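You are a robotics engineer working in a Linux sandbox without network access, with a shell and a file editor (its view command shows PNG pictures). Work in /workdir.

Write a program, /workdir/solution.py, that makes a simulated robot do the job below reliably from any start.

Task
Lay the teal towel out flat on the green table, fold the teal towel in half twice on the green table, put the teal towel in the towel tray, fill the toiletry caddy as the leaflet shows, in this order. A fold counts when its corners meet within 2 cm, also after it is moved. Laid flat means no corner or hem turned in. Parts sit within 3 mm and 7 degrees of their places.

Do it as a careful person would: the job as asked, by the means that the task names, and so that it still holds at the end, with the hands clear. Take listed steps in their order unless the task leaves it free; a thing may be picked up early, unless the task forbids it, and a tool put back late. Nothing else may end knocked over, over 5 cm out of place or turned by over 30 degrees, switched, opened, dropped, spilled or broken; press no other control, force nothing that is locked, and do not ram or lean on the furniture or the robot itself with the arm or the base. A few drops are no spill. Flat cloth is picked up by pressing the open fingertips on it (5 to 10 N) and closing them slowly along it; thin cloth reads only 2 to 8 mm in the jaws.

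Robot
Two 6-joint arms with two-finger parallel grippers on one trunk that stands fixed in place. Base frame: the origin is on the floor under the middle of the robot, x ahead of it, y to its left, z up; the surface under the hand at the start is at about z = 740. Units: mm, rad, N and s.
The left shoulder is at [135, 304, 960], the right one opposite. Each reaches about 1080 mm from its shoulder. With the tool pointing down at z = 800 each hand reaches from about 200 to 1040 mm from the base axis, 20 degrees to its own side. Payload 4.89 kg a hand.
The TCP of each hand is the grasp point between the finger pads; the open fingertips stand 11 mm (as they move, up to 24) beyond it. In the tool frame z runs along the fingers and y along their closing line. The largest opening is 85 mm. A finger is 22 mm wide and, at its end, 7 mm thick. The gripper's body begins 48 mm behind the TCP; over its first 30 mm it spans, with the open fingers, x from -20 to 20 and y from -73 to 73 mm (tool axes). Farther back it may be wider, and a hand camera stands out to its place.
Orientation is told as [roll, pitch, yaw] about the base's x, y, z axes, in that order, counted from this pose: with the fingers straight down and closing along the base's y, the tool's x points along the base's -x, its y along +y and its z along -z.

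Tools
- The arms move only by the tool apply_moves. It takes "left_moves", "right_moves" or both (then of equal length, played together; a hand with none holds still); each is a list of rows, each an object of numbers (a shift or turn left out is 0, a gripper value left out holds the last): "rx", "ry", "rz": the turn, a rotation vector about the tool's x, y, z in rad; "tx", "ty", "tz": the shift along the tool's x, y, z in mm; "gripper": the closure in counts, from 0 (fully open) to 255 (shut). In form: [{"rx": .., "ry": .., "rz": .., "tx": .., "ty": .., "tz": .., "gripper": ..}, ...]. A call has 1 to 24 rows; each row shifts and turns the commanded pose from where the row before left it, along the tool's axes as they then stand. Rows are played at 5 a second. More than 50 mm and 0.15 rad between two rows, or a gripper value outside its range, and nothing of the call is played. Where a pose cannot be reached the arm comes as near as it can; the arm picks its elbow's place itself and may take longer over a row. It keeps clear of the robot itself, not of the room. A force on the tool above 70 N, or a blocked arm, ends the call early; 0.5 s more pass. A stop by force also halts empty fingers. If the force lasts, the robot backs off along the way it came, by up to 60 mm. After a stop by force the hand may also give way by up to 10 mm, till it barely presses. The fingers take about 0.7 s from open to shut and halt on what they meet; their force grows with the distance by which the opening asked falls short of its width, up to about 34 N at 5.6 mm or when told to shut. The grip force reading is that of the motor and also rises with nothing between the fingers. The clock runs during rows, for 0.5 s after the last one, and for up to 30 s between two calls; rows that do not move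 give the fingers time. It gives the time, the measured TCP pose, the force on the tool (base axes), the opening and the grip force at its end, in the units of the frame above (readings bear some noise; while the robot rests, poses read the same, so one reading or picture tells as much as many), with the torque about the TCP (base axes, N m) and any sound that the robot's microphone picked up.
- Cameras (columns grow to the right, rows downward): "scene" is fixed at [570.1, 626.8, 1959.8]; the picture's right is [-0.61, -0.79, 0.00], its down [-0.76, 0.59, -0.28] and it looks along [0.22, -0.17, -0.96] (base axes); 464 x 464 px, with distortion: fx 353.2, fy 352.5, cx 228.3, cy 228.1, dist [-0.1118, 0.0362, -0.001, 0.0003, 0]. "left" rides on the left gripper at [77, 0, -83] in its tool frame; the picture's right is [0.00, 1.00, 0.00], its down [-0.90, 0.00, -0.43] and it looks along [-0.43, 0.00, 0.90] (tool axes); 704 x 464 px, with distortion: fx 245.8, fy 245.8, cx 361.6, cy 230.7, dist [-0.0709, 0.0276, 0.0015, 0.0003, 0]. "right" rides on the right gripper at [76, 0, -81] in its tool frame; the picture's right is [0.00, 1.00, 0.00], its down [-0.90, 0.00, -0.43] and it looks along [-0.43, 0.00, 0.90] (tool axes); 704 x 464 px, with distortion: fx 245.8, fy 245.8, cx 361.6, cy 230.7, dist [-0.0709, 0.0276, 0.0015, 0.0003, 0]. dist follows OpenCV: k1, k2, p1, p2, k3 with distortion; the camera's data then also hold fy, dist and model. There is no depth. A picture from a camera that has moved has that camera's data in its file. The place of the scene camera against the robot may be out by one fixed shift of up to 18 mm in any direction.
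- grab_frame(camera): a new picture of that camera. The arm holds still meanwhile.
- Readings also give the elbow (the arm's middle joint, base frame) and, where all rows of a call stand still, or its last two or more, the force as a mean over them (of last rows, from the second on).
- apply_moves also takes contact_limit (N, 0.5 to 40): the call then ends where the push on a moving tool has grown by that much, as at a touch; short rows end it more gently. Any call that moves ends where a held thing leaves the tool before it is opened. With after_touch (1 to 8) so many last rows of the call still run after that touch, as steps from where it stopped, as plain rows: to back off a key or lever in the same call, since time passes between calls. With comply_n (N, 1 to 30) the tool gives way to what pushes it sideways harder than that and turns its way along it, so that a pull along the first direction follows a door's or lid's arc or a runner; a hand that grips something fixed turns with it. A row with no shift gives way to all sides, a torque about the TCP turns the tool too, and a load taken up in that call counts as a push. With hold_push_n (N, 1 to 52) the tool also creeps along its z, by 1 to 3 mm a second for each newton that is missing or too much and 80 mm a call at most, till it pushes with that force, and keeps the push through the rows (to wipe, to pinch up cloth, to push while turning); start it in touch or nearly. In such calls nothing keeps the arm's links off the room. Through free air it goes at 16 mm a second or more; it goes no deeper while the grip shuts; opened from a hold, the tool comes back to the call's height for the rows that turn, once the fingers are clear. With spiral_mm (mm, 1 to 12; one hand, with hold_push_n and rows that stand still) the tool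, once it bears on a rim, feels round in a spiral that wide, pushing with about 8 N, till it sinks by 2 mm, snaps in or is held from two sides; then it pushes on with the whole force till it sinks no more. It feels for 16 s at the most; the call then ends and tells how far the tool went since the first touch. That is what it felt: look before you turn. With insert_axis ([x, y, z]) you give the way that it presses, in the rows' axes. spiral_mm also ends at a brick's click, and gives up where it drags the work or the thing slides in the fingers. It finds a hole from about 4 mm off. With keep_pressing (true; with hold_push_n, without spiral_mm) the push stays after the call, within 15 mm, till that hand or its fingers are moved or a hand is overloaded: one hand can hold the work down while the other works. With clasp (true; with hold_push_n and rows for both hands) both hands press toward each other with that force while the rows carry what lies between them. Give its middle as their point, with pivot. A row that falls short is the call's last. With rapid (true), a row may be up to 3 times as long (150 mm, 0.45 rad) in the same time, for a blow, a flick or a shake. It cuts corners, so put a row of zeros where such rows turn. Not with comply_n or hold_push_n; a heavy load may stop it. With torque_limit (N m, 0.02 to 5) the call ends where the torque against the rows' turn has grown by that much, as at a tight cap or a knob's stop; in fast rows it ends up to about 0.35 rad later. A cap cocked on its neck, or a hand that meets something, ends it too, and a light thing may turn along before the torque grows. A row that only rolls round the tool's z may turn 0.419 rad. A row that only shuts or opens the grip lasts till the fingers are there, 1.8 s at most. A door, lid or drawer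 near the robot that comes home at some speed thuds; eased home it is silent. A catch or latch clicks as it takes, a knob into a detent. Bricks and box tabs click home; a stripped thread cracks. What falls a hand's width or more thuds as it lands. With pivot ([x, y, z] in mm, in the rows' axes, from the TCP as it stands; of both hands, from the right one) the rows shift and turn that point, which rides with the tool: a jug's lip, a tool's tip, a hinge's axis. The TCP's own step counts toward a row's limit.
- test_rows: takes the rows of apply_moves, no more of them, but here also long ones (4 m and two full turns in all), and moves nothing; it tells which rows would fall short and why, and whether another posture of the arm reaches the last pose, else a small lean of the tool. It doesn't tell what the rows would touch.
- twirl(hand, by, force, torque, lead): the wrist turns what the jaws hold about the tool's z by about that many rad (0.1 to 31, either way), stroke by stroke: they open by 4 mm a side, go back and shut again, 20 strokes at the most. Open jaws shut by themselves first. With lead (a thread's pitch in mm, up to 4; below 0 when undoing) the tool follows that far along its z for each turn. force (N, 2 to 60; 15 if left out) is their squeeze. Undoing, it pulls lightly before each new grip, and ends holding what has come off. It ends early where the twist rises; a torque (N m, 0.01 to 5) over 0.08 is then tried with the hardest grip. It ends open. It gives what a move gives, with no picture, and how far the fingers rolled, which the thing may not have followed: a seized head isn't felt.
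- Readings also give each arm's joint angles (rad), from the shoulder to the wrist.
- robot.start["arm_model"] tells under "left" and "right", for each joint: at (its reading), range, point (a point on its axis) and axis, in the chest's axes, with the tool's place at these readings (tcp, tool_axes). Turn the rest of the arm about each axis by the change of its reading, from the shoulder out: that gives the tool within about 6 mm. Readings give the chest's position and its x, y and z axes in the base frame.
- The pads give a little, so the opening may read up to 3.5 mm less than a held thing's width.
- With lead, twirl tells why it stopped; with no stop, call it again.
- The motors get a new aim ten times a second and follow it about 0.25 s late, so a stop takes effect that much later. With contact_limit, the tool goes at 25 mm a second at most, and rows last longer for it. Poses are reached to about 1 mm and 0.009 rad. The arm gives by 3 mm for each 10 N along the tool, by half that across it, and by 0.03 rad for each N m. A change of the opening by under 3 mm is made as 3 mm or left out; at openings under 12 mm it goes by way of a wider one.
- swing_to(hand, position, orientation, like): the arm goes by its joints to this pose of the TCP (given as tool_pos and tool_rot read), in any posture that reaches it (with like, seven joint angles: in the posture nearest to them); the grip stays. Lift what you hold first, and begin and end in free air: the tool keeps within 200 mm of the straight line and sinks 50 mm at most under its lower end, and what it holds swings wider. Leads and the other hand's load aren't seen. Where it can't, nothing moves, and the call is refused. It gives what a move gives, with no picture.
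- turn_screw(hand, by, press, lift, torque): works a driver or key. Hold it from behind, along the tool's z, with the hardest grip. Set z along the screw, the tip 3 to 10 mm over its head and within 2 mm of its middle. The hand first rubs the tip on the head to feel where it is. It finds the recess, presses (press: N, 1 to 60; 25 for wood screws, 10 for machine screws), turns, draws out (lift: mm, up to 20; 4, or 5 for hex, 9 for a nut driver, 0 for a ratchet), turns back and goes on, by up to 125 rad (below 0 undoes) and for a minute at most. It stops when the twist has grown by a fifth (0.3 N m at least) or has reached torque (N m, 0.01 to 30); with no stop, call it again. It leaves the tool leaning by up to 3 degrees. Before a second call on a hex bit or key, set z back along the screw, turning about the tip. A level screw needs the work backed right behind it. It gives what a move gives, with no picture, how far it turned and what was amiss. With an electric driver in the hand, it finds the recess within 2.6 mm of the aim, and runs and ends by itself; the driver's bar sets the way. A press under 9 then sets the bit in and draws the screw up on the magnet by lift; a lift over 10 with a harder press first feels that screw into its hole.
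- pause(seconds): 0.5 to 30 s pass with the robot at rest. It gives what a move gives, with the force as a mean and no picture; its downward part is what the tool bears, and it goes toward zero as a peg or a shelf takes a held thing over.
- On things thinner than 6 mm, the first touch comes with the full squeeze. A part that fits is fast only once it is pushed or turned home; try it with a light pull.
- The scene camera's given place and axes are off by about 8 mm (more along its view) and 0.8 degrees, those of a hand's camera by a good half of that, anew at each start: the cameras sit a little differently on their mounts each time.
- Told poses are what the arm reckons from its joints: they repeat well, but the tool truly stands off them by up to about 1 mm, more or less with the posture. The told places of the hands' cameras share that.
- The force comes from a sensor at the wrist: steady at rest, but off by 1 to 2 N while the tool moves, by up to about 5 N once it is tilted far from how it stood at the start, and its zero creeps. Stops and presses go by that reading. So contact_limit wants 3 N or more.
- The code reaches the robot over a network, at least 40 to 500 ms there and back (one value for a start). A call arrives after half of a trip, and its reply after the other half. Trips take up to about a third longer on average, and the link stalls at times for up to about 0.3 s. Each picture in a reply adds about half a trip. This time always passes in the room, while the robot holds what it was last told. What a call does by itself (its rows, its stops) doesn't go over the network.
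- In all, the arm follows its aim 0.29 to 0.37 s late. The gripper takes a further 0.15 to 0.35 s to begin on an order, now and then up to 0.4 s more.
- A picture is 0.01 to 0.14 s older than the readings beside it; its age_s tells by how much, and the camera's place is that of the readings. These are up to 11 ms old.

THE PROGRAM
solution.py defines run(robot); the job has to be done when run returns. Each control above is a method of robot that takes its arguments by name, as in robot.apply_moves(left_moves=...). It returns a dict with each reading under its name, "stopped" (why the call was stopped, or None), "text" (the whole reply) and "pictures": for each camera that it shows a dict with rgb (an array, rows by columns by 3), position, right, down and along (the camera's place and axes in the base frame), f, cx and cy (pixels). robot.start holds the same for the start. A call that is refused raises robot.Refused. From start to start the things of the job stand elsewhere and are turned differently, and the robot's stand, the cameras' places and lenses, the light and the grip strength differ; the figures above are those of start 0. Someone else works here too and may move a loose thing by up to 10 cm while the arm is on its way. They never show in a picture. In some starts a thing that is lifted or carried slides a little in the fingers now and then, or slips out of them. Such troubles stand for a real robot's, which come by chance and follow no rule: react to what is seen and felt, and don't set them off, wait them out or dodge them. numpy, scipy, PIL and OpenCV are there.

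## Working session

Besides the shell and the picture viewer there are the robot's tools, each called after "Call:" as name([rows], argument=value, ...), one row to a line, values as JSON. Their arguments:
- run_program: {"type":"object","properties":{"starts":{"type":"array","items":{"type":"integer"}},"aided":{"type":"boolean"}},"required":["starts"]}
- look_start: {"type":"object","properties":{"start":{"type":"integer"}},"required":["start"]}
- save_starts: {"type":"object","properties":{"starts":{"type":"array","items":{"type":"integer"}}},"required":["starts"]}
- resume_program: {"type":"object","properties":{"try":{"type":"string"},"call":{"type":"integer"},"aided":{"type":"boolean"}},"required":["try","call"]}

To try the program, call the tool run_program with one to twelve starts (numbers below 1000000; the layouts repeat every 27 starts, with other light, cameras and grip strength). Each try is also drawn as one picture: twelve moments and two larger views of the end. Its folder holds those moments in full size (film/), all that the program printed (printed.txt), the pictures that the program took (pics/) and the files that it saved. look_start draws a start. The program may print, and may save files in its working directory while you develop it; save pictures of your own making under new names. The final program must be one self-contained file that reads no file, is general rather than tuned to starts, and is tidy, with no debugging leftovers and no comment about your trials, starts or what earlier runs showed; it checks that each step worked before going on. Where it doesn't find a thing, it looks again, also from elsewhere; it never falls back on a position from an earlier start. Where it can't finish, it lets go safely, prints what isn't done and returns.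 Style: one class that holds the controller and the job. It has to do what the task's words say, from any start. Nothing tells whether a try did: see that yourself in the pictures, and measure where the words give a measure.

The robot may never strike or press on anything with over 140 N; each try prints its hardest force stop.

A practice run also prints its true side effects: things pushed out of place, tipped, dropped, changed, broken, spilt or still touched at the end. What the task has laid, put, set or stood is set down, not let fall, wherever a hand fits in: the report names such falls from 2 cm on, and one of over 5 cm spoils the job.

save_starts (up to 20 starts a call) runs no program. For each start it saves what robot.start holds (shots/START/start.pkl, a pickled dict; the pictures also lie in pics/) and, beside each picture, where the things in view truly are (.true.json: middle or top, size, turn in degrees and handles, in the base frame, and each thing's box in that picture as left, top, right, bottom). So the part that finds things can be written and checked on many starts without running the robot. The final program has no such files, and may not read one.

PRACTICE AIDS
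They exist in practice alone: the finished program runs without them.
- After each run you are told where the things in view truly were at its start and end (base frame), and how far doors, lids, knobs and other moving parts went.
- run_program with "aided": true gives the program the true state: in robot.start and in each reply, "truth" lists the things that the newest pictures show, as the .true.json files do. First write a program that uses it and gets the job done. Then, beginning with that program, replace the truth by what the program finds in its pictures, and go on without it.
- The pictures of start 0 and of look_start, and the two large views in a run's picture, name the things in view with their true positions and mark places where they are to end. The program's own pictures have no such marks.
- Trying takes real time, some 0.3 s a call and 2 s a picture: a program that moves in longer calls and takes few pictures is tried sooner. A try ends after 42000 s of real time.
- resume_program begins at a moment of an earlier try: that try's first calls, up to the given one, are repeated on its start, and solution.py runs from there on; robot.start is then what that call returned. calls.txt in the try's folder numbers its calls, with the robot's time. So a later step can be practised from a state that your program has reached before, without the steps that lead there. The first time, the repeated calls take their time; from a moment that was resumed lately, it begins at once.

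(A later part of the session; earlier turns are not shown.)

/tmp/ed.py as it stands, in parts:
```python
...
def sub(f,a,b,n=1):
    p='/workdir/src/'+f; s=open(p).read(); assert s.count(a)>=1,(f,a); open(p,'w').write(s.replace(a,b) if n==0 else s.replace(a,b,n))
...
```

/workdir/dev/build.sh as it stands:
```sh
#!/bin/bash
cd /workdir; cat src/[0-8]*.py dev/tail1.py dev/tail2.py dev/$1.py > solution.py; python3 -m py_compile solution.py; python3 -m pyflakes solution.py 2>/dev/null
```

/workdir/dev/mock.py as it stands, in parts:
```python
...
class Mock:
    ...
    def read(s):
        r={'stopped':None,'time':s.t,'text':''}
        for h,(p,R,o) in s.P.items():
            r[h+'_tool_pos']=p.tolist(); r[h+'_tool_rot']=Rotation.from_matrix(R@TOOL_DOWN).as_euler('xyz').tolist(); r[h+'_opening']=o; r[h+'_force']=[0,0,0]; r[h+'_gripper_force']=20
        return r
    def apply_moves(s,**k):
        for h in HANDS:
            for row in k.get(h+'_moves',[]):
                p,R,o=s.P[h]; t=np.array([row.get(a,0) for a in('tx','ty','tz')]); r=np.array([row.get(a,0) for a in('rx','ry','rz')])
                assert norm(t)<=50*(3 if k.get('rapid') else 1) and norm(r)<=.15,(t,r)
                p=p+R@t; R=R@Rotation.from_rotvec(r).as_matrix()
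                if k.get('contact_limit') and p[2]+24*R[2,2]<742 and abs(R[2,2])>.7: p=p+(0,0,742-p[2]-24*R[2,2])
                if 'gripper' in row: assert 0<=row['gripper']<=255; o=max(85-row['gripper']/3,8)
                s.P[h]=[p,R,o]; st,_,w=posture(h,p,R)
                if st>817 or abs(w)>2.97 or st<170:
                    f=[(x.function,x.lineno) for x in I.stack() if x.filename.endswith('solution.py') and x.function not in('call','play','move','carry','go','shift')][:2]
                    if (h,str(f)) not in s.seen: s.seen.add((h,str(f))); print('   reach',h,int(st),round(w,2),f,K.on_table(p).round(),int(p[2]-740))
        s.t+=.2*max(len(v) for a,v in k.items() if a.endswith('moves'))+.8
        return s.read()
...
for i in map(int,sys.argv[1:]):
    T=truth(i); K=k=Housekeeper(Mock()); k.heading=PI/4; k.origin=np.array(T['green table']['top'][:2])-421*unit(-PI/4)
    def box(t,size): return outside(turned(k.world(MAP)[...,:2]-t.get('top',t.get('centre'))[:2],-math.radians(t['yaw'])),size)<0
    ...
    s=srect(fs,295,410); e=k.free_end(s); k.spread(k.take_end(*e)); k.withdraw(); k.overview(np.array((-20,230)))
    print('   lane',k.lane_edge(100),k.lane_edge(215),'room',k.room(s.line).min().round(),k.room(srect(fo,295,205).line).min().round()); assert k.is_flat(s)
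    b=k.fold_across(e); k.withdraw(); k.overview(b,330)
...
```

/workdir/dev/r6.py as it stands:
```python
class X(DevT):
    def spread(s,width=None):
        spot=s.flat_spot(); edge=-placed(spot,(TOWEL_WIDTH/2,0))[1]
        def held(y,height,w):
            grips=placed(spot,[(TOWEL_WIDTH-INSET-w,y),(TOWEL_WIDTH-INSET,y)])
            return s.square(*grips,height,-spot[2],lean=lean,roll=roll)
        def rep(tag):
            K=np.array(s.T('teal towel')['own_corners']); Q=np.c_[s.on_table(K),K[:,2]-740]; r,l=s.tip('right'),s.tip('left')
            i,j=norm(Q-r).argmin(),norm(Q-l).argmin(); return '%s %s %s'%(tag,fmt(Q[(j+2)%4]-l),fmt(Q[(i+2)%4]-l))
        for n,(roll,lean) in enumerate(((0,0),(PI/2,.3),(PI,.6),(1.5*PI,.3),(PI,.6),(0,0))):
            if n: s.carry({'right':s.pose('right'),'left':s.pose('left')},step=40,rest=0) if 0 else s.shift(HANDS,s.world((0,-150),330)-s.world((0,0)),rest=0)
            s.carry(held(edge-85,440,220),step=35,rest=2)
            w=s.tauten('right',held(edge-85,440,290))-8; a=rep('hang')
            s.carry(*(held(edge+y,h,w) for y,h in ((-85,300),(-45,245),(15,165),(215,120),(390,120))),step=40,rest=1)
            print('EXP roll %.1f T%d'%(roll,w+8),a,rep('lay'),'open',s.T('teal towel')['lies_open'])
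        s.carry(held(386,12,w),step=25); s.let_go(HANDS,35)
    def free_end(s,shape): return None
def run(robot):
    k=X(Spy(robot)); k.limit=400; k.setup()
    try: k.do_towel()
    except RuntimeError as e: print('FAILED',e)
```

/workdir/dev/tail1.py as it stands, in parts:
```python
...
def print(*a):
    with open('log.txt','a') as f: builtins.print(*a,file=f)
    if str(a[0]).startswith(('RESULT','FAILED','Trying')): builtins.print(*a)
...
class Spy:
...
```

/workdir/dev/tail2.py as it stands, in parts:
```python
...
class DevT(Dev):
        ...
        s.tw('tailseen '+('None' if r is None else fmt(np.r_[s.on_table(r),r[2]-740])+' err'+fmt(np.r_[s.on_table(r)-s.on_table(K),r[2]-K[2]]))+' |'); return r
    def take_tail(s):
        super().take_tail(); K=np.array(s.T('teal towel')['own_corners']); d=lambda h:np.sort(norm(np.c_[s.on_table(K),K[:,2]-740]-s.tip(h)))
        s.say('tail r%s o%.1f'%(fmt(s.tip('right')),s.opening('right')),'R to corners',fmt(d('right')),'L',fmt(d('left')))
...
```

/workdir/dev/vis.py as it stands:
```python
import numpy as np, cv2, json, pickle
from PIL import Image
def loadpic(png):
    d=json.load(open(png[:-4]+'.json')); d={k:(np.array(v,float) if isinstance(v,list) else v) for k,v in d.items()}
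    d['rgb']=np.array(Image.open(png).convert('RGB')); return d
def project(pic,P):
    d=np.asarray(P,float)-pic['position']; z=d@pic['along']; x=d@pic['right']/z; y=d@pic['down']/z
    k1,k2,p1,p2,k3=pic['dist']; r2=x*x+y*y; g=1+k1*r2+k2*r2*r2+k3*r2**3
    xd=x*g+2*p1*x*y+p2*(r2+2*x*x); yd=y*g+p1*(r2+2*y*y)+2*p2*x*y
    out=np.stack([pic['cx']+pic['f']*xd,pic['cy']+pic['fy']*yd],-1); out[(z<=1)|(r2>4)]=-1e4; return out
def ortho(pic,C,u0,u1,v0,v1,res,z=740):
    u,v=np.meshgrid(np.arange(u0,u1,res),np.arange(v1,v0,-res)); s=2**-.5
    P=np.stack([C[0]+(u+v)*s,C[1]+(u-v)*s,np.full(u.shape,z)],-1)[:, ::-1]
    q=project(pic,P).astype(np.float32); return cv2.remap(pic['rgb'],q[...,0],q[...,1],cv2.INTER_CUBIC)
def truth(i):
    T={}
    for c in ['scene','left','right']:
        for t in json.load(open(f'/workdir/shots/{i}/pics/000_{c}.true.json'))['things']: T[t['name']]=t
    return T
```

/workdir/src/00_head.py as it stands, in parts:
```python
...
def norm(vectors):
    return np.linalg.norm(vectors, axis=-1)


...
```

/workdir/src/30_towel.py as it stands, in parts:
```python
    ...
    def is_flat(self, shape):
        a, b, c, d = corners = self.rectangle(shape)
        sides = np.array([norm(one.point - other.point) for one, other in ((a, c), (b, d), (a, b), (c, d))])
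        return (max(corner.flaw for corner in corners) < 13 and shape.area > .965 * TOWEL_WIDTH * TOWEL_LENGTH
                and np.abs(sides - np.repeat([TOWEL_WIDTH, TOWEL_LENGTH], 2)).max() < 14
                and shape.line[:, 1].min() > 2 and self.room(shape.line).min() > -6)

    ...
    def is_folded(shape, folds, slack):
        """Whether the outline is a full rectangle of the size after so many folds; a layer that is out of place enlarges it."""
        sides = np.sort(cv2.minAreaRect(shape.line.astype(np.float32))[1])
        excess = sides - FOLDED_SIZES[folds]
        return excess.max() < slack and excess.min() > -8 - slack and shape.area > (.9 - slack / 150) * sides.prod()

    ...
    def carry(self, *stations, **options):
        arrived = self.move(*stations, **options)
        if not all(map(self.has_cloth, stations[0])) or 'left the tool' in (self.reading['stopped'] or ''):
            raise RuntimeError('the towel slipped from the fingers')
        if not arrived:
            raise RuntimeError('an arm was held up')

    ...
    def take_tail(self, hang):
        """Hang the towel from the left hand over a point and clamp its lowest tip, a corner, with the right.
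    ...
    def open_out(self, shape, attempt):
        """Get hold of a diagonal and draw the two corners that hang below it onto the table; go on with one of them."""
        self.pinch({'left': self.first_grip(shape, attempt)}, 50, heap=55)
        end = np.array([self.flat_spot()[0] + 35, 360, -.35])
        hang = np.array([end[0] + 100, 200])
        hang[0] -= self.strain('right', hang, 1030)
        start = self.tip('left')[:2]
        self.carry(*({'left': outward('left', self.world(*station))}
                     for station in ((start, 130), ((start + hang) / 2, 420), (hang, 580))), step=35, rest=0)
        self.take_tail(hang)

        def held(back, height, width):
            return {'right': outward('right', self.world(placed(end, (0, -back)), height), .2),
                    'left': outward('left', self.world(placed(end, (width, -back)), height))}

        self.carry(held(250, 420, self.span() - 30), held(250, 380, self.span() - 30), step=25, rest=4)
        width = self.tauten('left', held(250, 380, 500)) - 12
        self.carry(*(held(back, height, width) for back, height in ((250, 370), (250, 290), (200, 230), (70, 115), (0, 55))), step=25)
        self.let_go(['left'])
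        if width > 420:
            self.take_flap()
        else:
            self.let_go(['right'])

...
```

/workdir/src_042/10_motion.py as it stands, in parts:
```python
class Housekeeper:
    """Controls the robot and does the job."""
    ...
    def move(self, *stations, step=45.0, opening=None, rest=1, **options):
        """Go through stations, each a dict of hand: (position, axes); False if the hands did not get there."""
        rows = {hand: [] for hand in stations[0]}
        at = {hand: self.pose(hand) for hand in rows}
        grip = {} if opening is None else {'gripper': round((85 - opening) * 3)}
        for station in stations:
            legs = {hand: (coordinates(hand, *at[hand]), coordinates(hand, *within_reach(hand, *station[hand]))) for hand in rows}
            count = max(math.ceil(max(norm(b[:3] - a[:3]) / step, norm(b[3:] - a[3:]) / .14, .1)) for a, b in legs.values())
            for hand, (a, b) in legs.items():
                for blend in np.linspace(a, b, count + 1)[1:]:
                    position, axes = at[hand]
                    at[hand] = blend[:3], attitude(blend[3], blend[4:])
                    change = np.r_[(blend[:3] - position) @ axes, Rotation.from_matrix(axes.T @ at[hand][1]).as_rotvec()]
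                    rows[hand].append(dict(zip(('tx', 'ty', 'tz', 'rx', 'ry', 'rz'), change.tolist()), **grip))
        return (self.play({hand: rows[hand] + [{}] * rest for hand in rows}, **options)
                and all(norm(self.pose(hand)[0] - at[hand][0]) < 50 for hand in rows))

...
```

Call:
run_program(starts=[0,1,9,12,13,15,16,22,26,3], aided=true)

```text
start 0: the program crashed; ended at 100 s after 47 calls; force stops 0; side effects: gs towel is still touched; picture: runs/043_start0/film.png
truly, at the start (base frame, mm): teal towel middle [816.0, 455.0, 764.0], its own corners [[929.0, 456.0, 743.0], [792.0, 402.0, 742.0], [774.0, 332.0, 749.0], [836.0, 606.0, 746.0]], 26% lying open; green table top [958.0, 315.0, 740.0], turned -135.0 degrees; towel tray inside top [1087.0, 709.0, 746.0], turned -140.0 degrees; toiletry caddy middle [656.0, 150.0, 759.0], turned -135.0 degrees; shampoo bottle middle [634.0, 284.0, 787.0], turned -135.0 degrees; conditioner bottle middle [497.0, 162.0, 787.0], turned -158.0 degrees; shower gel bottle middle [578.0, 228.0, 787.0], turned -135.0 degrees; body lotion bottle middle [460.0, 209.0, 787.0], turned -175.0 degrees; soap dish middle [585.0, 333.0, 759.0], turned -135.0 degrees; lavender soap middle [535.0, 383.0, 758.0], turned -135.0 degrees; cotton bud pot middle [533.0, 260.0, 774.0], turned -112.0 degrees; pot lid middle [456.0, 320.0, 757.0], turned -138.0 degrees; lip balm tin middle [400.0, 268.0, 760.0], turned -82.0 degrees; toiletries board middle [580.0, 226.0, 744.0], turned -135.0 degrees
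truly, at the end (base frame, mm): teal towel middle [691.0, 366.0, 1107.0], its own corners [[712.0, 309.0, 1104.0], [678.0, 287.0, 877.0], [593.0, 414.0, 978.0], [724.0, 395.0, 1306.0]], 12% lying open; green table top [958.0, 315.0, 740.0], turned -135.0 degrees; towel tray inside top [1087.0, 709.0, 746.0], turned -140.0 degrees; toiletry caddy middle [656.0, 150.0, 759.0], turned -135.0 degrees; conditioner bottle middle [497.0, 162.0, 787.0], turned -158.0 degrees
Traceback (most recent call last):
  File "solution.py", line 1644, in run
    try: k.do_towel()
         ~~~~~~~~~~^^
  File "solution.py", line 1133, in do_towel
    self.open_out(shape, mishaps)
    ~~~~~~~~~~~~~^^^^^^^^^^^^^^^^
  File "solution.py", line 902, in open_out
    self.take_tail(hang)
    ~~~~~~~~~~~~~~^^^^^^
TypeError: DevT.take_tail() takes 1 positional argument but 2 were given

start 1: the program crashed; ended at 121 s after 47 calls; force stops 0; side effects: gs towel is still touched; picture: runs/043_start1/film.png
truly, at the start (base frame, mm): teal towel middle [851.0, 278.0, 765.0], its own corners [[964.0, 280.0, 743.0], [827.0, 225.0, 742.0], [810.0, 155.0, 750.0], [864.0, 405.0, 777.0]], 26% lying open; green table top [993.0, 138.0, 740.0], turned -135.0 degrees; towel tray inside top [1042.0, 469.0, 746.0], turned -111.0 degrees; toiletry caddy middle [656.0, -51.0, 759.0], turned -134.0 degrees; shampoo bottle middle [670.0, 107.0, 787.0], turned -135.0 degrees; conditioner bottle middle [558.0, -5.0, 787.0], turned -135.0 degrees; shower gel bottle middle [600.0, 67.0, 787.0], turned 122.0 degrees; body lotion bottle middle [506.0, 14.0, 787.0], turned 58.0 degrees; soap dish middle [620.0, 156.0, 759.0], turned -135.0 degrees; lavender soap middle [571.0, 206.0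, 758.0], turned -135.0 degrees; cotton bud pot middle [554.0, 105.0, 774.0], turned 158.0 degrees; pot lid middle [515.0, 150.0, 757.0], turned -135.0 degrees; lip balm tin middle [453.0, 126.0, 760.0], turned 142.0 degrees; toiletries board middle [615.0, 50.0, 744.0], turned -135.0 degrees
truly, at the end (base frame, mm): teal towel middle [802.0, 252.0, 1147.0], its own corners [[822.0, 328.0, 997.0], [851.0, 193.0, 982.0], [766.0, 302.0, 1109.0], [771.0, 293.0, 1135.0]], 13% lying open; green table top [993.0, 138.0, 740.0], turned -135.0 degrees; towel tray inside top [1042.0, 469.0, 746.0], turned -111.0 degrees; toiletry caddy middle [656.0, -51.0, 759.0], turned -134.0 degrees; shampoo bottle middle [670.0, 107.0, 787.0], turned -135.0 degrees; conditioner bottle middle [558.0, -5.0, 787.0], turned -135.0 degrees; shower gel bottle middle [600.0, 67.0, 787.0], turned 122.0 degrees; body lotion bottle middle [506.0, 14.0, 787.0], turned 58.0 degrees; soap dish middle [620.0, 156.0, 759.0], turned -135.0 degrees; lavender soap middle [571.0, 206.0, 758.0], turned -135.0 degrees; cotton bud pot middle [554.0, 105.0, 774.0], turned 158.0 degrees; pot lid middle [515.0, 150.0, 757.0], turned -135.0 degrees; lip balm tin middle [453.0, 126.0, 760.0], turned 142.0 degrees
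Traceback (most recent call last):
  File "solution.py", line 1644, in run
    try: k.do_towel()
         ~~~~~~~~~~^^
  File "solution.py", line 1133, in do_towel
    self.open_out(shape, mishaps)
    ~~~~~~~~~~~~~^^^^^^^^^^^^^^^^
  File "solution.py", line 902, in open_out
    self.take_tail(hang)
    ~~~~~~~~~~~~~~^^^^^^
TypeError: DevT.take_tail() takes 1 positional argument but 2 were given

start 9: the program crashed; ended at 106 s after 47 calls; force stops 0; side effects: gs towel is still touched; picture: runs/043_start9/film.png
truly, at the start (base frame, mm): teal towel middle [851.0, 349.0, 764.0], its own corners [[964.0, 350.0, 743.0], [827.0, 296.0, 742.0], [810.0, 226.0, 749.0], [872.0, 500.0, 746.0]], 26% lying open; green table top [993.0, 209.0, 740.0], turned -135.0 degrees; towel tray inside top [1063.0, 575.0, 746.0], turned -137.0 degrees; toiletry caddy middle [670.0, -3.0, 759.0], turned 135.0 degrees; shampoo bottle middle [670.0, 178.0, 787.0], turned -135.0 degrees; conditioner bottle middle [430.0, 167.0, 787.0], turned -70.0 degrees; shower gel bottle middle [614.0, 122.0, 787.0], turned -135.0 degrees; body lotion bottle middle [518.0, 103.0, 787.0], turned -35.0 degrees; soap dish middle [620.0, 227.0, 759.0], turned -135.0 degrees; lavender soap middle [571.0, 277.0, 758.0], turned -135.0 degrees; cotton bud pot middle [564.0, 171.0, 774.0], turned -135.0 degrees; pot lid middle [506.0, 235.0, 757.0], turned 156.0 degrees; lip balm tin middle [465.0, 124.0, 760.0], turned 33.0 degrees; toiletries board middle [615.0, 120.0, 744.0], turned -135.0 degrees
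truly, at the end (base frame, mm): teal towel middle [776.0, 299.0, 1100.0], its own corners [[794.0, 239.0, 1105.0], [769.0, 259.0, 861.0], [761.0, 245.0, 967.0], [796.0, 319.0, 1299.0]], 12% lying open; green table top [993.0, 209.0, 740.0], turned -135.0 degrees; towel tray inside top [1063.0, 575.0, 746.0], turned -137.0 degrees; toiletry caddy middle [670.0, -3.0, 759.0], turned 135.0 degrees; shampoo bottle middle [670.0, 178.0, 787.0], turned -135.0 degrees; conditioner bottle middle [430.0, 167.0, 787.0], turned -70.0 degrees; shower gel bottle middle [614.0, 122.0, 787.0], turned -135.0 degrees; body lotion bottle middle [518.0, 103.0, 787.0], turned -35.0 degrees; soap dish middle [620.0, 227.0, 759.0], turned -135.0 degrees; lavender soap middle [571.0, 277.0, 758.0], turned -135.0 degrees; cotton bud pot middle [564.0, 171.0, 774.0], turned -135.0 degrees; pot lid middle [506.0, 235.0, 757.0], turned 156.0 degrees; lip balm tin middle [465.0, 124.0, 760.0], turned 33.0 degrees
Traceback (most recent call last):
  File "solution.py", line 1644, in run
    try: k.do_towel()
         ~~~~~~~~~~^^
  File "solution.py", line 1133, in do_towel
    self.open_out(shape, mishaps)
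    ~~~~~~~~~~~~~^^^^^^^^^^^^^^^^
  File "solution.py", line 902, in open_out
    self.take_tail(hang)
    ~~~~~~~~~~~~~~^^^^^^
TypeError: DevT.take_tail() takes 1 positional argument but 2 were given

start 12: the program crashed; ended at 112 s after 47 calls; force stops 0; side effects: gs towel is still touched; picture: runs/043_start12/film.png
truly, at the start (base frame, mm): teal towel middle [851.0, 278.0, 764.0], its own corners [[964.0, 280.0, 743.0], [827.0, 225.0, 742.0], [810.0, 155.0, 749.0], [872.0, 429.0, 746.0]], 26% lying open; green table top [993.0, 138.0, 740.0], turned -135.0 degrees; towel tray inside top [1104.0, 468.0, 746.0], turned -163.0 degrees; toiletry caddy middle [726.0, 9.0, 759.0], turned 47.0 degrees; shampoo bottle middle [670.0, 107.0, 787.0], turned -135.0 degrees; conditioner bottle middle [578.0, -52.0, 787.0], turned -100.0 degrees; shower gel bottle middle [614.0, 51.0, 787.0], turned -135.0 degrees; body lotion bottle middle [507.0, 21.0, 787.0], turned 30.0 degrees; soap dish middle [620.0, 156.0, 759.0], turned -135.0 degrees; lavender soap middle [571.0, 206.0, 758.0], turned -135.0 degrees; cotton bud pot middle [564.0, 100.0, 774.0], turned -135.0 degrees; pot lid middle [515.0, 150.0, 757.0], turned -135.0 degrees; lip balm tin middle [463.0, 105.0, 760.0], turned 67.0 degrees; toiletries board middle [615.0, 49.0, 744.0], turned -135.0 degrees
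truly, at the end (base frame, mm): teal towel middle [819.0, 271.0, 1100.0], its own corners [[845.0, 217.0, 1100.0], [847.0, 245.0, 860.0], [706.0, 231.0, 965.0], [828.0, 282.0, 1300.0]], 12% lying open; green table top [993.0, 138.0, 740.0], turned -135.0 degrees; towel tray inside top [1104.0, 468.0, 746.0], turned -163.0 degrees; toiletry caddy middle [726.0, 9.0, 759.0], turned 47.0 degrees; shampoo bottle middle [670.0, 107.0, 787.0], turned -135.0 degrees; conditioner bottle middle [578.0, -52.0, 787.0], turned -100.0 degrees; shower gel bottle middle [614.0, 51.0, 787.0], turned -135.0 degrees; body lotion bottle middle [507.0, 21.0, 787.0], turned 30.0 degrees; soap dish middle [620.0, 156.0, 759.0], turned -135.0 degrees; lavender soap middle [571.0, 206.0, 758.0], turned -135.0 degrees; cotton bud pot middle [564.0, 100.0, 774.0], turned -135.0 degrees; pot lid middle [515.0, 150.0, 757.0], turned -135.0 degrees; lip balm tin middle [463.0, 105.0, 760.0], turned 67.0 degrees
Traceback (most recent call last):
  File "solution.py", line 1644, in run
    try: k.do_towel()
         ~~~~~~~~~~^^
  File "solution.py", line 1133, in do_towel
    self.open_out(shape, mishaps)
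    ~~~~~~~~~~~~~^^^^^^^^^^^^^^^^
  File "solution.py", line 902, in open_out
    self.take_tail(hang)
    ~~~~~~~~~~~~~~^^^^^^
TypeError: DevT.take_tail() takes 1 positional argument but 2 were given

start 13: the program crashed; ended at 124 s after 48 calls; force stops 0; side effects: gs towel is still touched; picture: runs/043_start13/film.png
truly, at the start (base frame, mm): teal towel middle [816.0, 455.0, 764.0], its own corners [[929.0, 456.0, 743.0], [792.0, 402.0, 742.0], [774.0, 332.0, 749.0], [836.0, 606.0, 746.0]], 26% lying open; green table top [958.0, 315.0, 740.0], turned -135.0 degrees; towel tray inside top [1056.0, 699.0, 746.0], turned -130.0 degrees; toiletry caddy middle [656.0, 150.0, 759.0], turned -135.0 degrees; shampoo bottle middle [634.0, 284.0, 787.0], turned -135.0 degrees; conditioner bottle middle [426.0, 168.0, 755.0], turned -54.0 degrees; shower gel bottle middle [578.0, 228.0, 787.0], turned -135.0 degrees; body lotion bottle middle [543.0, 182.0, 787.0], turned 100.0 degrees; soap dish middle [585.0, 333.0, 759.0], turned -135.0 degrees; lavender soap middle [535.0, 383.0, 758.0], turned -135.0 degrees; cotton bud pot middle [529.0, 277.0, 774.0], turned -135.0 degrees; pot lid middle [474.0, 338.0, 757.0], turned -75.0 degrees; lip balm tin middle [431.0, 257.0, 760.0], turned 171.0 degrees; toiletries board middle [580.0, 226.0, 744.0], turned -135.0 degrees
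truly, at the end (base frame, mm): teal towel middle [703.0, 371.0, 1098.0], its own corners [[731.0, 308.0, 1101.0], [709.0, 316.0, 863.0], [716.0, 459.0, 964.0], [722.0, 391.0, 1304.0]], 12% lying open; green table top [958.0, 315.0, 740.0], turned -135.0 degrees; towel tray inside top [1056.0, 699.0, 746.0], turned -130.0 degrees; toiletry caddy middle [656.0, 150.0, 759.0], turned -135.0 degrees; shampoo bottle middle [634.0, 284.0, 787.0], turned -135.0 degrees; conditioner bottle middle [426.0, 168.0, 755.0], turned -54.0 degrees; shower gel bottle middle [578.0, 228.0, 787.0], turned -135.0 degrees; body lotion bottle middle [543.0, 182.0, 787.0], turned 100.0 degrees; soap dish middle [585.0, 333.0, 759.0], turned -135.0 degrees; lavender soap middle [535.0, 383.0, 758.0], turned -135.0 degrees; cotton bud pot middle [529.0, 277.0, 774.0], turned -135.0 degrees; pot lid middle [474.0, 338.0, 757.0], turned -75.0 degrees; lip balm tin middle [431.0, 257.0, 760.0], turned 171.0 degrees
Traceback (most recent call last):
  File "solution.py", line 1644, in run
    try: k.do_towel()
         ~~~~~~~~~~^^
  File "solution.py", line 1133, in do_towel
    self.open_out(shape, mishaps)
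    ~~~~~~~~~~~~~^^^^^^^^^^^^^^^^
  File "solution.py", line 902, in open_out
    self.take_tail(hang)
    ~~~~~~~~~~~~~~^^^^^^
TypeError: DevT.take_tail() takes 1 positional argument but 2 were given

start 15: the program crashed; ended at 104 s after 47 calls; force stops 0; side effects: gs towel is still touched; picture: runs/043_start15/film.png
truly, at the start (base frame, mm): teal towel middle [887.0, 242.0, 764.0], its own corners [[1000.0, 244.0, 743.0], [863.0, 189.0, 742.0], [845.0, 120.0, 749.0], [907.0, 394.0, 746.0]], 26% lying open; green table top [1029.0, 103.0, 740.0], turned -135.0 degrees; towel tray inside top [1115.0, 445.0, 746.0], turned -162.0 degrees; toiletry caddy middle [763.0, -48.0, 759.0], turned -145.0 degrees; shampoo bottle middle [685.0, 39.0, 787.0], turned 114.0 degrees; conditioner bottle middle [578.0, -52.0, 787.0], turned -107.0 degrees; shower gel bottle middle [625.0, -13.0, 787.0], turned 1.0 degrees; body lotion bottle middle [549.0, 31.0, 787.0], turned -157.0 degrees; soap dish middle [649.0, 116.0, 759.0], turned -137.0 degrees; lavender soap middle [582.0, 155.0, 758.0], turned 118.0 degrees; cotton bud pot middle [591.0, 62.0, 774.0], turned -137.0 degrees; pot lid middle [543.0, 113.0, 757.0], turned -137.0 degrees; lip balm tin middle [485.0, 59.0, 760.0], turned -137.0 degrees; toiletries board middle [640.0, 9.0, 744.0], turned -137.0 degrees
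truly, at the end (base frame, mm): teal towel middle [854.0, 230.0, 1100.0], its own corners [[892.0, 177.0, 1111.0], [874.0, 199.0, 860.0], [771.0, 186.0, 956.0], [857.0, 242.0, 1298.0]], 11% lying open; green table top [1029.0, 103.0, 740.0], turned -135.0 degrees; towel tray inside top [1115.0, 445.0, 746.0], turned -162.0 degrees; toiletry caddy middle [763.0, -48.0, 759.0], turned -145.0 degrees; shampoo bottle middle [685.0, 39.0, 787.0], turned 114.0 degrees; conditioner bottle middle [578.0, -52.0, 787.0], turned -107.0 degrees; shower gel bottle middle [625.0, -13.0, 787.0], turned 1.0 degrees; body lotion bottle middle [549.0, 31.0, 787.0], turned -157.0 degrees; soap dish middle [649.0, 116.0, 759.0], turned -137.0 degrees; lavender soap middle [582.0, 155.0, 758.0], turned 118.0 degrees; cotton bud pot middle [591.0, 62.0, 774.0], turned -137.0 degrees; pot lid middle [543.0, 113.0, 757.0], turned -137.0 degrees; lip balm tin middle [485.0, 59.0, 760.0], turned -137.0 degrees
Traceback (most recent call last):
  File "solution.py", line 1644, in run
    try: k.do_towel()
         ~~~~~~~~~~^^
  File "solution.py", line 1133, in do_towel
    self.open_out(shape, mishaps)
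    ~~~~~~~~~~~~~^^^^^^^^^^^^^^^^
  File "solution.py", line 902, in open_out
    self.take_tail(hang)
    ~~~~~~~~~~~~~~^^^^^^
TypeError: DevT.take_tail() takes 1 positional argument but 2 were given

start 16: the program crashed; ended at 107 s after 47 calls; force stops 0; side effects: gs towel is still touched; picture: runs/043_start16/film.png
truly, at the start (base frame, mm): teal towel middle [887.0, 243.0, 764.0], its own corners [[1000.0, 244.0, 743.0], [863.0, 190.0, 742.0], [845.0, 120.0, 749.0], [907.0, 394.0, 746.0]], 26% lying open; green table top [1029.0, 103.0, 740.0], turned -135.0 degrees; towel tray inside top [1111.0, 481.0, 746.0], turned -115.0 degrees; toiletry caddy middle [679.0, -137.0, 759.0], turned -140.0 degrees; shampoo bottle middle [655.0, 110.0, 787.0], turned 79.0 degrees; conditioner bottle middle [623.0, -23.0, 787.0], turned -148.0 degrees; shower gel bottle middle [789.0, -22.0, 787.0], turned -44.0 degrees; body lotion bottle middle [518.0, -4.0, 787.0], turned -161.0 degrees; soap dish middle [600.0, 60.0, 759.0], turned 53.0 degrees; lavender soap middle [606.0, 171.0, 758.0], turned -135.0 degrees; cotton bud pot middle [729.0, 11.0, 774.0], turned 41.0 degrees; pot lid middle [535.0, 110.0, 757.0], turned -161.0 degrees; lip balm tin middle [494.0, 59.0, 760.0], turned -135.0 degrees; toiletries board middle [651.0, 14.0, 744.0], turned -135.0 degrees
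truly, at the end (base frame, mm): teal towel middle [835.0, 216.0, 1098.0], its own corners [[868.0, 160.0, 1103.0], [847.0, 167.0, 859.0], [742.0, 214.0, 954.0], [839.0, 224.0, 1298.0]], 11% lying open; green table top [1029.0, 103.0, 740.0], turned -135.0 degrees; towel tray inside top [1111.0, 481.0, 746.0], turned -115.0 degrees; toiletry caddy middle [679.0, -137.0, 759.0], turned -140.0 degrees; shampoo bottle middle [655.0, 110.0, 787.0], turned 79.0 degrees; conditioner bottle middle [623.0, -23.0, 787.0], turned -148.0 degrees; shower gel bottle middle [789.0, -22.0, 787.0], turned -44.0 degrees; body lotion bottle middle [518.0, -4.0, 787.0], turned -161.0 degrees; soap dish middle [600.0, 60.0, 759.0], turned 53.0 degrees; lavender soap middle [606.0, 171.0, 758.0], turned -135.0 degrees; cotton bud pot middle [729.0, 11.0, 774.0], turned 41.0 degrees; pot lid middle [535.0, 110.0, 757.0], turned -161.0 degrees; lip balm tin middle [494.0, 59.0, 760.0], turned -135.0 degrees
Traceback (most recent call last):
  File "solution.py", line 1644, in run
    try: k.do_towel()
         ~~~~~~~~~~^^
  File "solution.py", line 1133, in do_towel
    self.open_out(shape, mishaps)
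    ~~~~~~~~~~~~~^^^^^^^^^^^^^^^^
  File "solution.py", line 902, in open_out
    self.take_tail(hang)
    ~~~~~~~~~~~~~~^^^^^^
TypeError: DevT.take_tail() takes 1 positional argument but 2 were given

start 22: the program crashed; ended at 107 s after 48 calls; force stops 0; side effects: gs towel is still touched; picture: runs/043_start22/film.png
truly, at the start (base frame, mm): teal towel middle [816.0, 455.0, 764.0], its own corners [[929.0, 456.0, 743.0], [792.0, 402.0, 742.0], [774.0, 332.0, 749.0], [836.0, 606.0, 746.0]], 26% lying open; green table top [958.0, 315.0, 740.0], turned -135.0 degrees; towel tray inside top [1060.0, 661.0, 746.0], turned -118.0 degrees; toiletry caddy middle [714.0, 178.0, 759.0], turned 64.0 degrees; shampoo bottle middle [634.0, 284.0, 787.0], turned -135.0 degrees; conditioner bottle middle [543.0, 116.0, 787.0], turned -21.0 degrees; shower gel bottle middle [578.0, 228.0, 787.0], turned -135.0 degrees; body lotion bottle middle [491.0, 226.0, 787.0], turned -167.0 degrees; soap dish middle [585.0, 333.0, 759.0], turned -135.0 degrees; lavender soap middle [525.0, 383.0, 758.0], turned 160.0 degrees; cotton bud pot middle [529.0, 277.0, 774.0], turned -135.0 degrees; pot lid middle [479.0, 327.0, 757.0], turned -135.0 degrees; lip balm tin middle [454.0, 272.0, 760.0], turned -59.0 degrees; toiletries board middle [580.0, 226.0, 744.0], turned -135.0 degrees
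truly, at the end (base frame, mm): teal towel middle [693.0, 368.0, 1103.0], its own corners [[726.0, 308.0, 1098.0], [689.0, 302.0, 870.0], [706.0, 412.0, 963.0], [724.0, 395.0, 1304.0]], 15% lying open; green table top [958.0, 315.0, 740.0], turned -135.0 degrees; towel tray inside top [1060.0, 661.0, 746.0], turned -118.0 degrees; toiletry caddy middle [714.0, 178.0, 759.0], turned 64.0 degrees; conditioner bottle middle [543.0, 116.0, 787.0], turned -21.0 degrees; shower gel bottle middle [578.0, 228.0, 787.0], turned -135.0 degrees; body lotion bottle middle [491.0, 226.0, 787.0], turned -167.0 degrees; soap dish middle [585.0, 333.0, 759.0], turned -135.0 degrees; cotton bud pot middle [529.0, 277.0, 774.0], turned -135.0 degrees; lip balm tin middle [454.0, 272.0, 760.0], turned -59.0 degrees
Traceback (most recent call last):
  File "solution.py", line 1644, in run
    try: k.do_towel()
         ~~~~~~~~~~^^
  File "solution.py", line 1133, in do_towel
    self.open_out(shape, mishaps)
    ~~~~~~~~~~~~~^^^^^^^^^^^^^^^^
  File "solution.py", line 902, in open_out
    self.take_tail(hang)
    ~~~~~~~~~~~~~~^^^^^^
TypeError: DevT.take_tail() takes 1 positional argument but 2 were given

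start 26: the program crashed; ended at 105 s after 48 calls; force stops 0; side effects: gs towel is still touched; picture: runs/043_start26/film.png
truly, at the start (base frame, mm): teal towel middle [816.0, 455.0, 764.0], its own corners [[929.0, 457.0, 743.0], [792.0, 402.0, 742.0], [774.0, 332.0, 749.0], [836.0, 606.0, 746.0]], 26% lying open; green table top [958.0, 315.0, 740.0], turned -135.0 degrees; towel tray inside top [1080.0, 692.0, 746.0], turned -143.0 degrees; toiletry caddy middle [656.0, 150.0, 759.0], turned -135.0 degrees; shampoo bottle middle [634.0, 284.0, 787.0], turned -135.0 degrees; conditioner bottle middle [495.0, 97.0, 755.0], turned -37.0 degrees; shower gel bottle middle [578.0, 228.0, 787.0], turned -135.0 degrees; body lotion bottle middle [462.0, 205.0, 787.0], turned 77.0 degrees; soap dish middle [585.0, 333.0, 759.0], turned -135.0 degrees; lavender soap middle [535.0, 383.0, 758.0], turned -135.0 degrees; cotton bud pot middle [486.0, 341.0, 774.0], turned 41.0 degrees; pot lid middle [443.0, 298.0, 757.0], turned 148.0 degrees; lip balm tin middle [414.0, 238.0, 760.0], turned 131.0 degrees; toiletries board middle [580.0, 226.0, 744.0], turned -135.0 degrees
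truly, at the end (base frame, mm): teal towel middle [696.0, 375.0, 1099.0], its own corners [[733.0, 327.0, 1091.0], [713.0, 321.0, 864.0], [618.0, 344.0, 964.0], [718.0, 391.0, 1302.0]], 12% lying open; green table top [958.0, 315.0, 740.0], turned -135.0 degrees; towel tray inside top [1080.0, 692.0, 746.0], turned -143.0 degrees; toiletry caddy middle [656.0, 150.0, 759.0], turned -135.0 degrees; shampoo bottle middle [634.0, 284.0, 787.0], turned -135.0 degrees; conditioner bottle middle [495.0, 97.0, 755.0], turned -37.0 degrees; shower gel bottle middle [578.0, 228.0, 787.0], turned -135.0 degrees; body lotion bottle middle [462.0, 205.0, 787.0], turned 77.0 degrees; soap dish middle [585.0, 333.0, 759.0], turned -135.0 degrees; lavender soap middle [535.0, 383.0, 758.0], turned -135.0 degrees; cotton bud pot middle [486.0, 341.0, 774.0], turned 41.0 degrees; pot lid middle [443.0, 298.0, 757.0], turned 148.0 degrees; lip balm tin middle [414.0, 238.0, 760.0], turned 131.0 degrees
Traceback (most recent call last):
  File "solution.py", line 1644, in run
    try: k.do_towel()
         ~~~~~~~~~~^^
  File "solution.py", line 1133, in do_towel
    self.open_out(shape, mishaps)
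    ~~~~~~~~~~~~~^^^^^^^^^^^^^^^^
  File "solution.py", line 902, in open_out
    self.take_tail(hang)
    ~~~~~~~~~~~~~~^^^^^^
TypeError: DevT.take_tail() takes 1 positional argument but 2 were given

start 3: the program crashed; ended at 108 s after 47 calls; force stops 0; side effects: gs towel is still touched; picture: runs/043_start3/film.png
truly, at the start (base frame, mm): teal towel middle [887.0, 242.0, 764.0], its own corners [[1000.0, 244.0, 743.0], [863.0, 189.0, 742.0], [845.0, 120.0, 749.0], [907.0, 394.0, 746.0]], 26% lying open; green table top [1029.0, 103.0, 740.0], turned -135.0 degrees; towel tray inside top [1122.0, 451.0, 746.0], turned -159.0 degrees; toiletry caddy middle [708.0, -75.0, 759.0], turned -137.0 degrees; shampoo bottle middle [692.0, 60.0, 787.0], turned -137.0 degrees; conditioner bottle middle [576.0, -24.0, 787.0], turned -43.0 degrees; shower gel bottle middle [655.0, 14.0, 787.0], turned -96.0 degrees; body lotion bottle middle [528.0, 5.0, 787.0], turned -137.0 degrees; soap dish middle [645.0, 111.0, 759.0], turned -137.0 degrees; lavender soap middle [597.0, 163.0, 758.0], turned -137.0 degrees; cotton bud pot middle [587.0, 58.0, 774.0], turned -137.0 degrees; pot lid middle [539.0, 110.0, 757.0], turned -137.0 degrees; lip balm tin middle [504.0, 57.0, 760.0], turned -47.0 degrees; toiletries board middle [635.0, 5.0, 744.0], turned -137.0 degrees
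truly, at the end (base frame, mm): teal towel middle [823.0, 203.0, 1102.0], its own corners [[837.0, 134.0, 1113.0], [825.0, 159.0, 863.0], [716.0, 232.0, 962.0], [833.0, 217.0, 1299.0]], 12% lying open; green table top [1029.0, 103.0, 740.0], turned -135.0 degrees; towel tray inside top [1122.0, 451.0, 746.0], turned -159.0 degrees; toiletry caddy middle [708.0, -75.0, 759.0], turned -137.0 degrees; shampoo bottle middle [692.0, 60.0, 787.0], turned -137.0 degrees; conditioner bottle middle [576.0, -24.0, 787.0], turned -43.0 degrees; shower gel bottle middle [655.0, 14.0, 787.0], turned -96.0 degrees; body lotion bottle middle [528.0, 5.0, 787.0], turned -137.0 degrees; soap dish middle [645.0, 111.0, 759.0], turned -137.0 degrees; lavender soap middle [597.0, 163.0, 758.0], turned -137.0 degrees; cotton bud pot middle [587.0, 58.0, 774.0], turned -137.0 degrees; pot lid middle [539.0, 110.0, 757.0], turned -137.0 degrees; lip balm tin middle [504.0, 57.0, 760.0], turned -47.0 degrees
Traceback (most recent call last):
  File "solution.py", line 1644, in run
    try: k.do_towel()
         ~~~~~~~~~~^^
  File "solution.py", line 1133, in do_towel
    self.open_out(shape, mishaps)
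    ~~~~~~~~~~~~~^^^^^^^^^^^^^^^^
  File "solution.py", line 902, in open_out
    self.take_tail(hang)
    ~~~~~~~~~~~~~~^^^^^^
TypeError: DevT.take_tail() takes 1 positional argument but 2 were given
```

```bash
cd /workdir; python3 - <<'E'
exec(open('/tmp/ed.py').read())
sub('30_towel.py',"((start + hang) / 2, 420), (hang, 580))","((start + hang) / 2, 480), (hang, 700))")
s=open('dev/tail2.py').read().replace("def take_tail(s):\n        super().take_tail()","def take_tail(s,*a):\n        super().take_tail(*a)"); open('dev/tail2.py','w').write(s)
s=open('dev/mock.py').read()
s=s.replace("K=k=Housekeeper(Mock());","K=k=getattr(S,'X',DevT)(Spy(Mock())); k.robot.truth=T;")
s=s.replace("assert k.is_flat(s)","assert k.is_flat(s); k.is_folded(s,2,6+10*np.True_); k.is_folded(s,1,6)")
s=s.replace("if st>817 or abs(w)>2.97 or st<170","if st>817 or abs(w)>2.97 or st<160")
open('dev/mock.py','w').write(s)
E
bash dev/build.sh r6; rm -f /tmp/log.txt; python3 dev/mock.py 0 3 2>&1 | cut -c1-200; grep -c EXP /tmp/log.txt
```

```text
0 flat [-197.   46.    0.] fold [-191.   14.    0.]
Traceback (most recent call last):
  File "/workdir/dev/mock.py", line 58, in <module>
    k.open_out(rect(-80,125,200,150),0); k.withdraw(); k.overview(np.array((-20,230)))
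    ~~~~~~~~~~^^^^^^^^^^^^^^^^^^^^^^^^^
  File "/workdir/solution.py", line 913, in open_out
    self.take_flap()
    ~~~~~~~~~~~~~~^^
  File "/workdir/solution.py", line 943, in take_flap
    self.spread()
    ~~~~~~~~~~~^^
  File "/workdir/solution.py", line 1636, in spread
    s.carry(held(edge-85,440,220),step=35,rest=2)
    ~~~~~~~^^^^^^^^^^^^^^^^^^^^^^^^^^^^^^^^^^^^^^
  File "/workdir/solution.py", line 1552, in carry
    try: super().carry(*st,**k)
         ~~~~~~~~~~~~~^^^^^^^^^
  File "/workdir/solution.py", line 725, in carry
    arrived = self.move(*stations, **options)
  File "/workdir/solution.py", line 398, in move
    return (self.play({hand: rows[hand] + [{}] * rest for hand in rows}, **options)
            ~~~~~~~~~^^^^^^^^^^^^^^^^^^^^^^^^^^^^^^^^^^^^^^^^^^^^^^^^^^^^^^^^^^^^^^
  File "/workdir/solution.py", line 379, in play
    self.reading = self.robot.apply_moves(**moves, **options)
                   ~~~~~~~~~~~~~~~~~~~~~~^^^^^^^^^^^^^^^^^^^^
  File "/workdir/solution.py", line 1494, in call
    r=getattr(s.r,name)(**kw); s.n+=1; s.time=r.get('time',s.time)
  File "/workdir/dev/mock.py", line 20, in apply_moves
    assert norm(t)<=50*(3 if k.get('rapid') else 1) and norm(r)<=.15,(t,r)
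           ^^^^^^^^^^^^^^^^^^^^^^^^^^^^^^^^^^^^^^^^^^^^^^^^^^^^^^^^^
AssertionError: (array([22.7, -0.1,  4.9]), array([-0. ,  0.1,  0.1]))
0
```

```bash
cd /workdir; python3 - <<'E'
exec(open('/tmp/ed.py').read())
sub('10_motion.py',"            count = max(math.ceil(max(norm(b[:3] - a[:3]) / step, norm(b[3:] - a[3:]) / .14, .1)) for a, b in legs.values())",
"            count = max(math.ceil(max(norm(b[:3] - a[:3]) / step, (abs(b[3] - a[3]) + norm(b[4:] - a[4:])) / .148, .1))\n                        for a, b in legs.values())")
E
bash dev/build.sh r6; rm -f /tmp/log.txt; python3 dev/mock.py 0 3 2>&1 | cut -c1-200; grep -c EXP /tmp/log.txt
```

```text
0 flat [-197.   46.    0.] fold [-191.   14.    0.]
   reach right 789 -2.98 [('spread', 1636), ('take_flap', 944)] [-278.  312.] 326
   reach right 807 -2.97 [('spread', 1637), ('take_flap', 944)] [-329.  234.] 472
Traceback (most recent call last):
  File "/workdir/dev/mock.py", line 59, in <module>
    s=srect(fs,295,410); e=k.free_end(s); k.spread(k.take_end(*e)); k.withdraw(); k.overview(np.array((-20,230)))
                                                   ~~~~~~~~~~^^^^
TypeError: solution.Housekeeper.take_end() argument after * must be an iterable, not NoneType
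6
```

```bash
cd /workdir; python3 - <<'E'
s=open('dev/r6.py').read()
i=s.index("            if n: s.carry("); j=s.index("\n",i)
s=s[:i]+"            if n: s.carry(up,rest=0)"+s[j:]
s=s.replace("            print('EXP","            up=held(edge+150,440,220)\n            print('EXP")
s=s.replace("    def free_end(s,shape): return None\n","").replace("k.limit=400;","k.limit=400; k.free_end=lambda shape:None;")
open('dev/r6.py','w').write(s)
E
bash dev/build.sh r6; rm -f /tmp/log.txt; python3 dev/mock.py 0 3 2>&1 | cut -c1-200; grep -c EXP /tmp/log.txt
```

```text
0 flat [-197.   46.    0.] fold [-191.   14.    0.]
   lane -197.0 -197.0 room 24.0 30.0
RESULT flat t351
RESULT fold2T False box(294,408) t351 max 281 (135,59,1) (175,-113,4) (-62,37,7)
RESULT fold1 False box(294,408) t351 top-bottom [[-62.0, 37.0], [40.0, -172.0]]
RESULT lifted D138 max 281 (135,59,1) (175,-113,4) (-62,37,7)
Traceback (most recent call last):
  File "/workdir/dev/mock.py", line 69, in <module>
    print('   time',int(k.robot.t)); S.trace=real_trace
                    ~~~^^^^^^^^^^^
TypeError: int() argument must be a string, a bytes-like object or a real number, not 'function'
12
```

```bash
cd /workdir; sed -i 's/int(k.robot.t))/int(k.robot.time))/' dev/mock.py; python3 dev/mock.py 3 12 2>&1 | cut -c1-200 | grep -v RESULT
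```

```text
3 flat [-209.   28.    0.] fold [-206.   14.    0.]
   lane -209.0 -209.0 room 24.0 27.0
   time 830
12 flat [-167.   28.    0.] fold [-158.   14.    0.]
   lane -197.0 -164.0 room 9.0 50.0
   time 832
```

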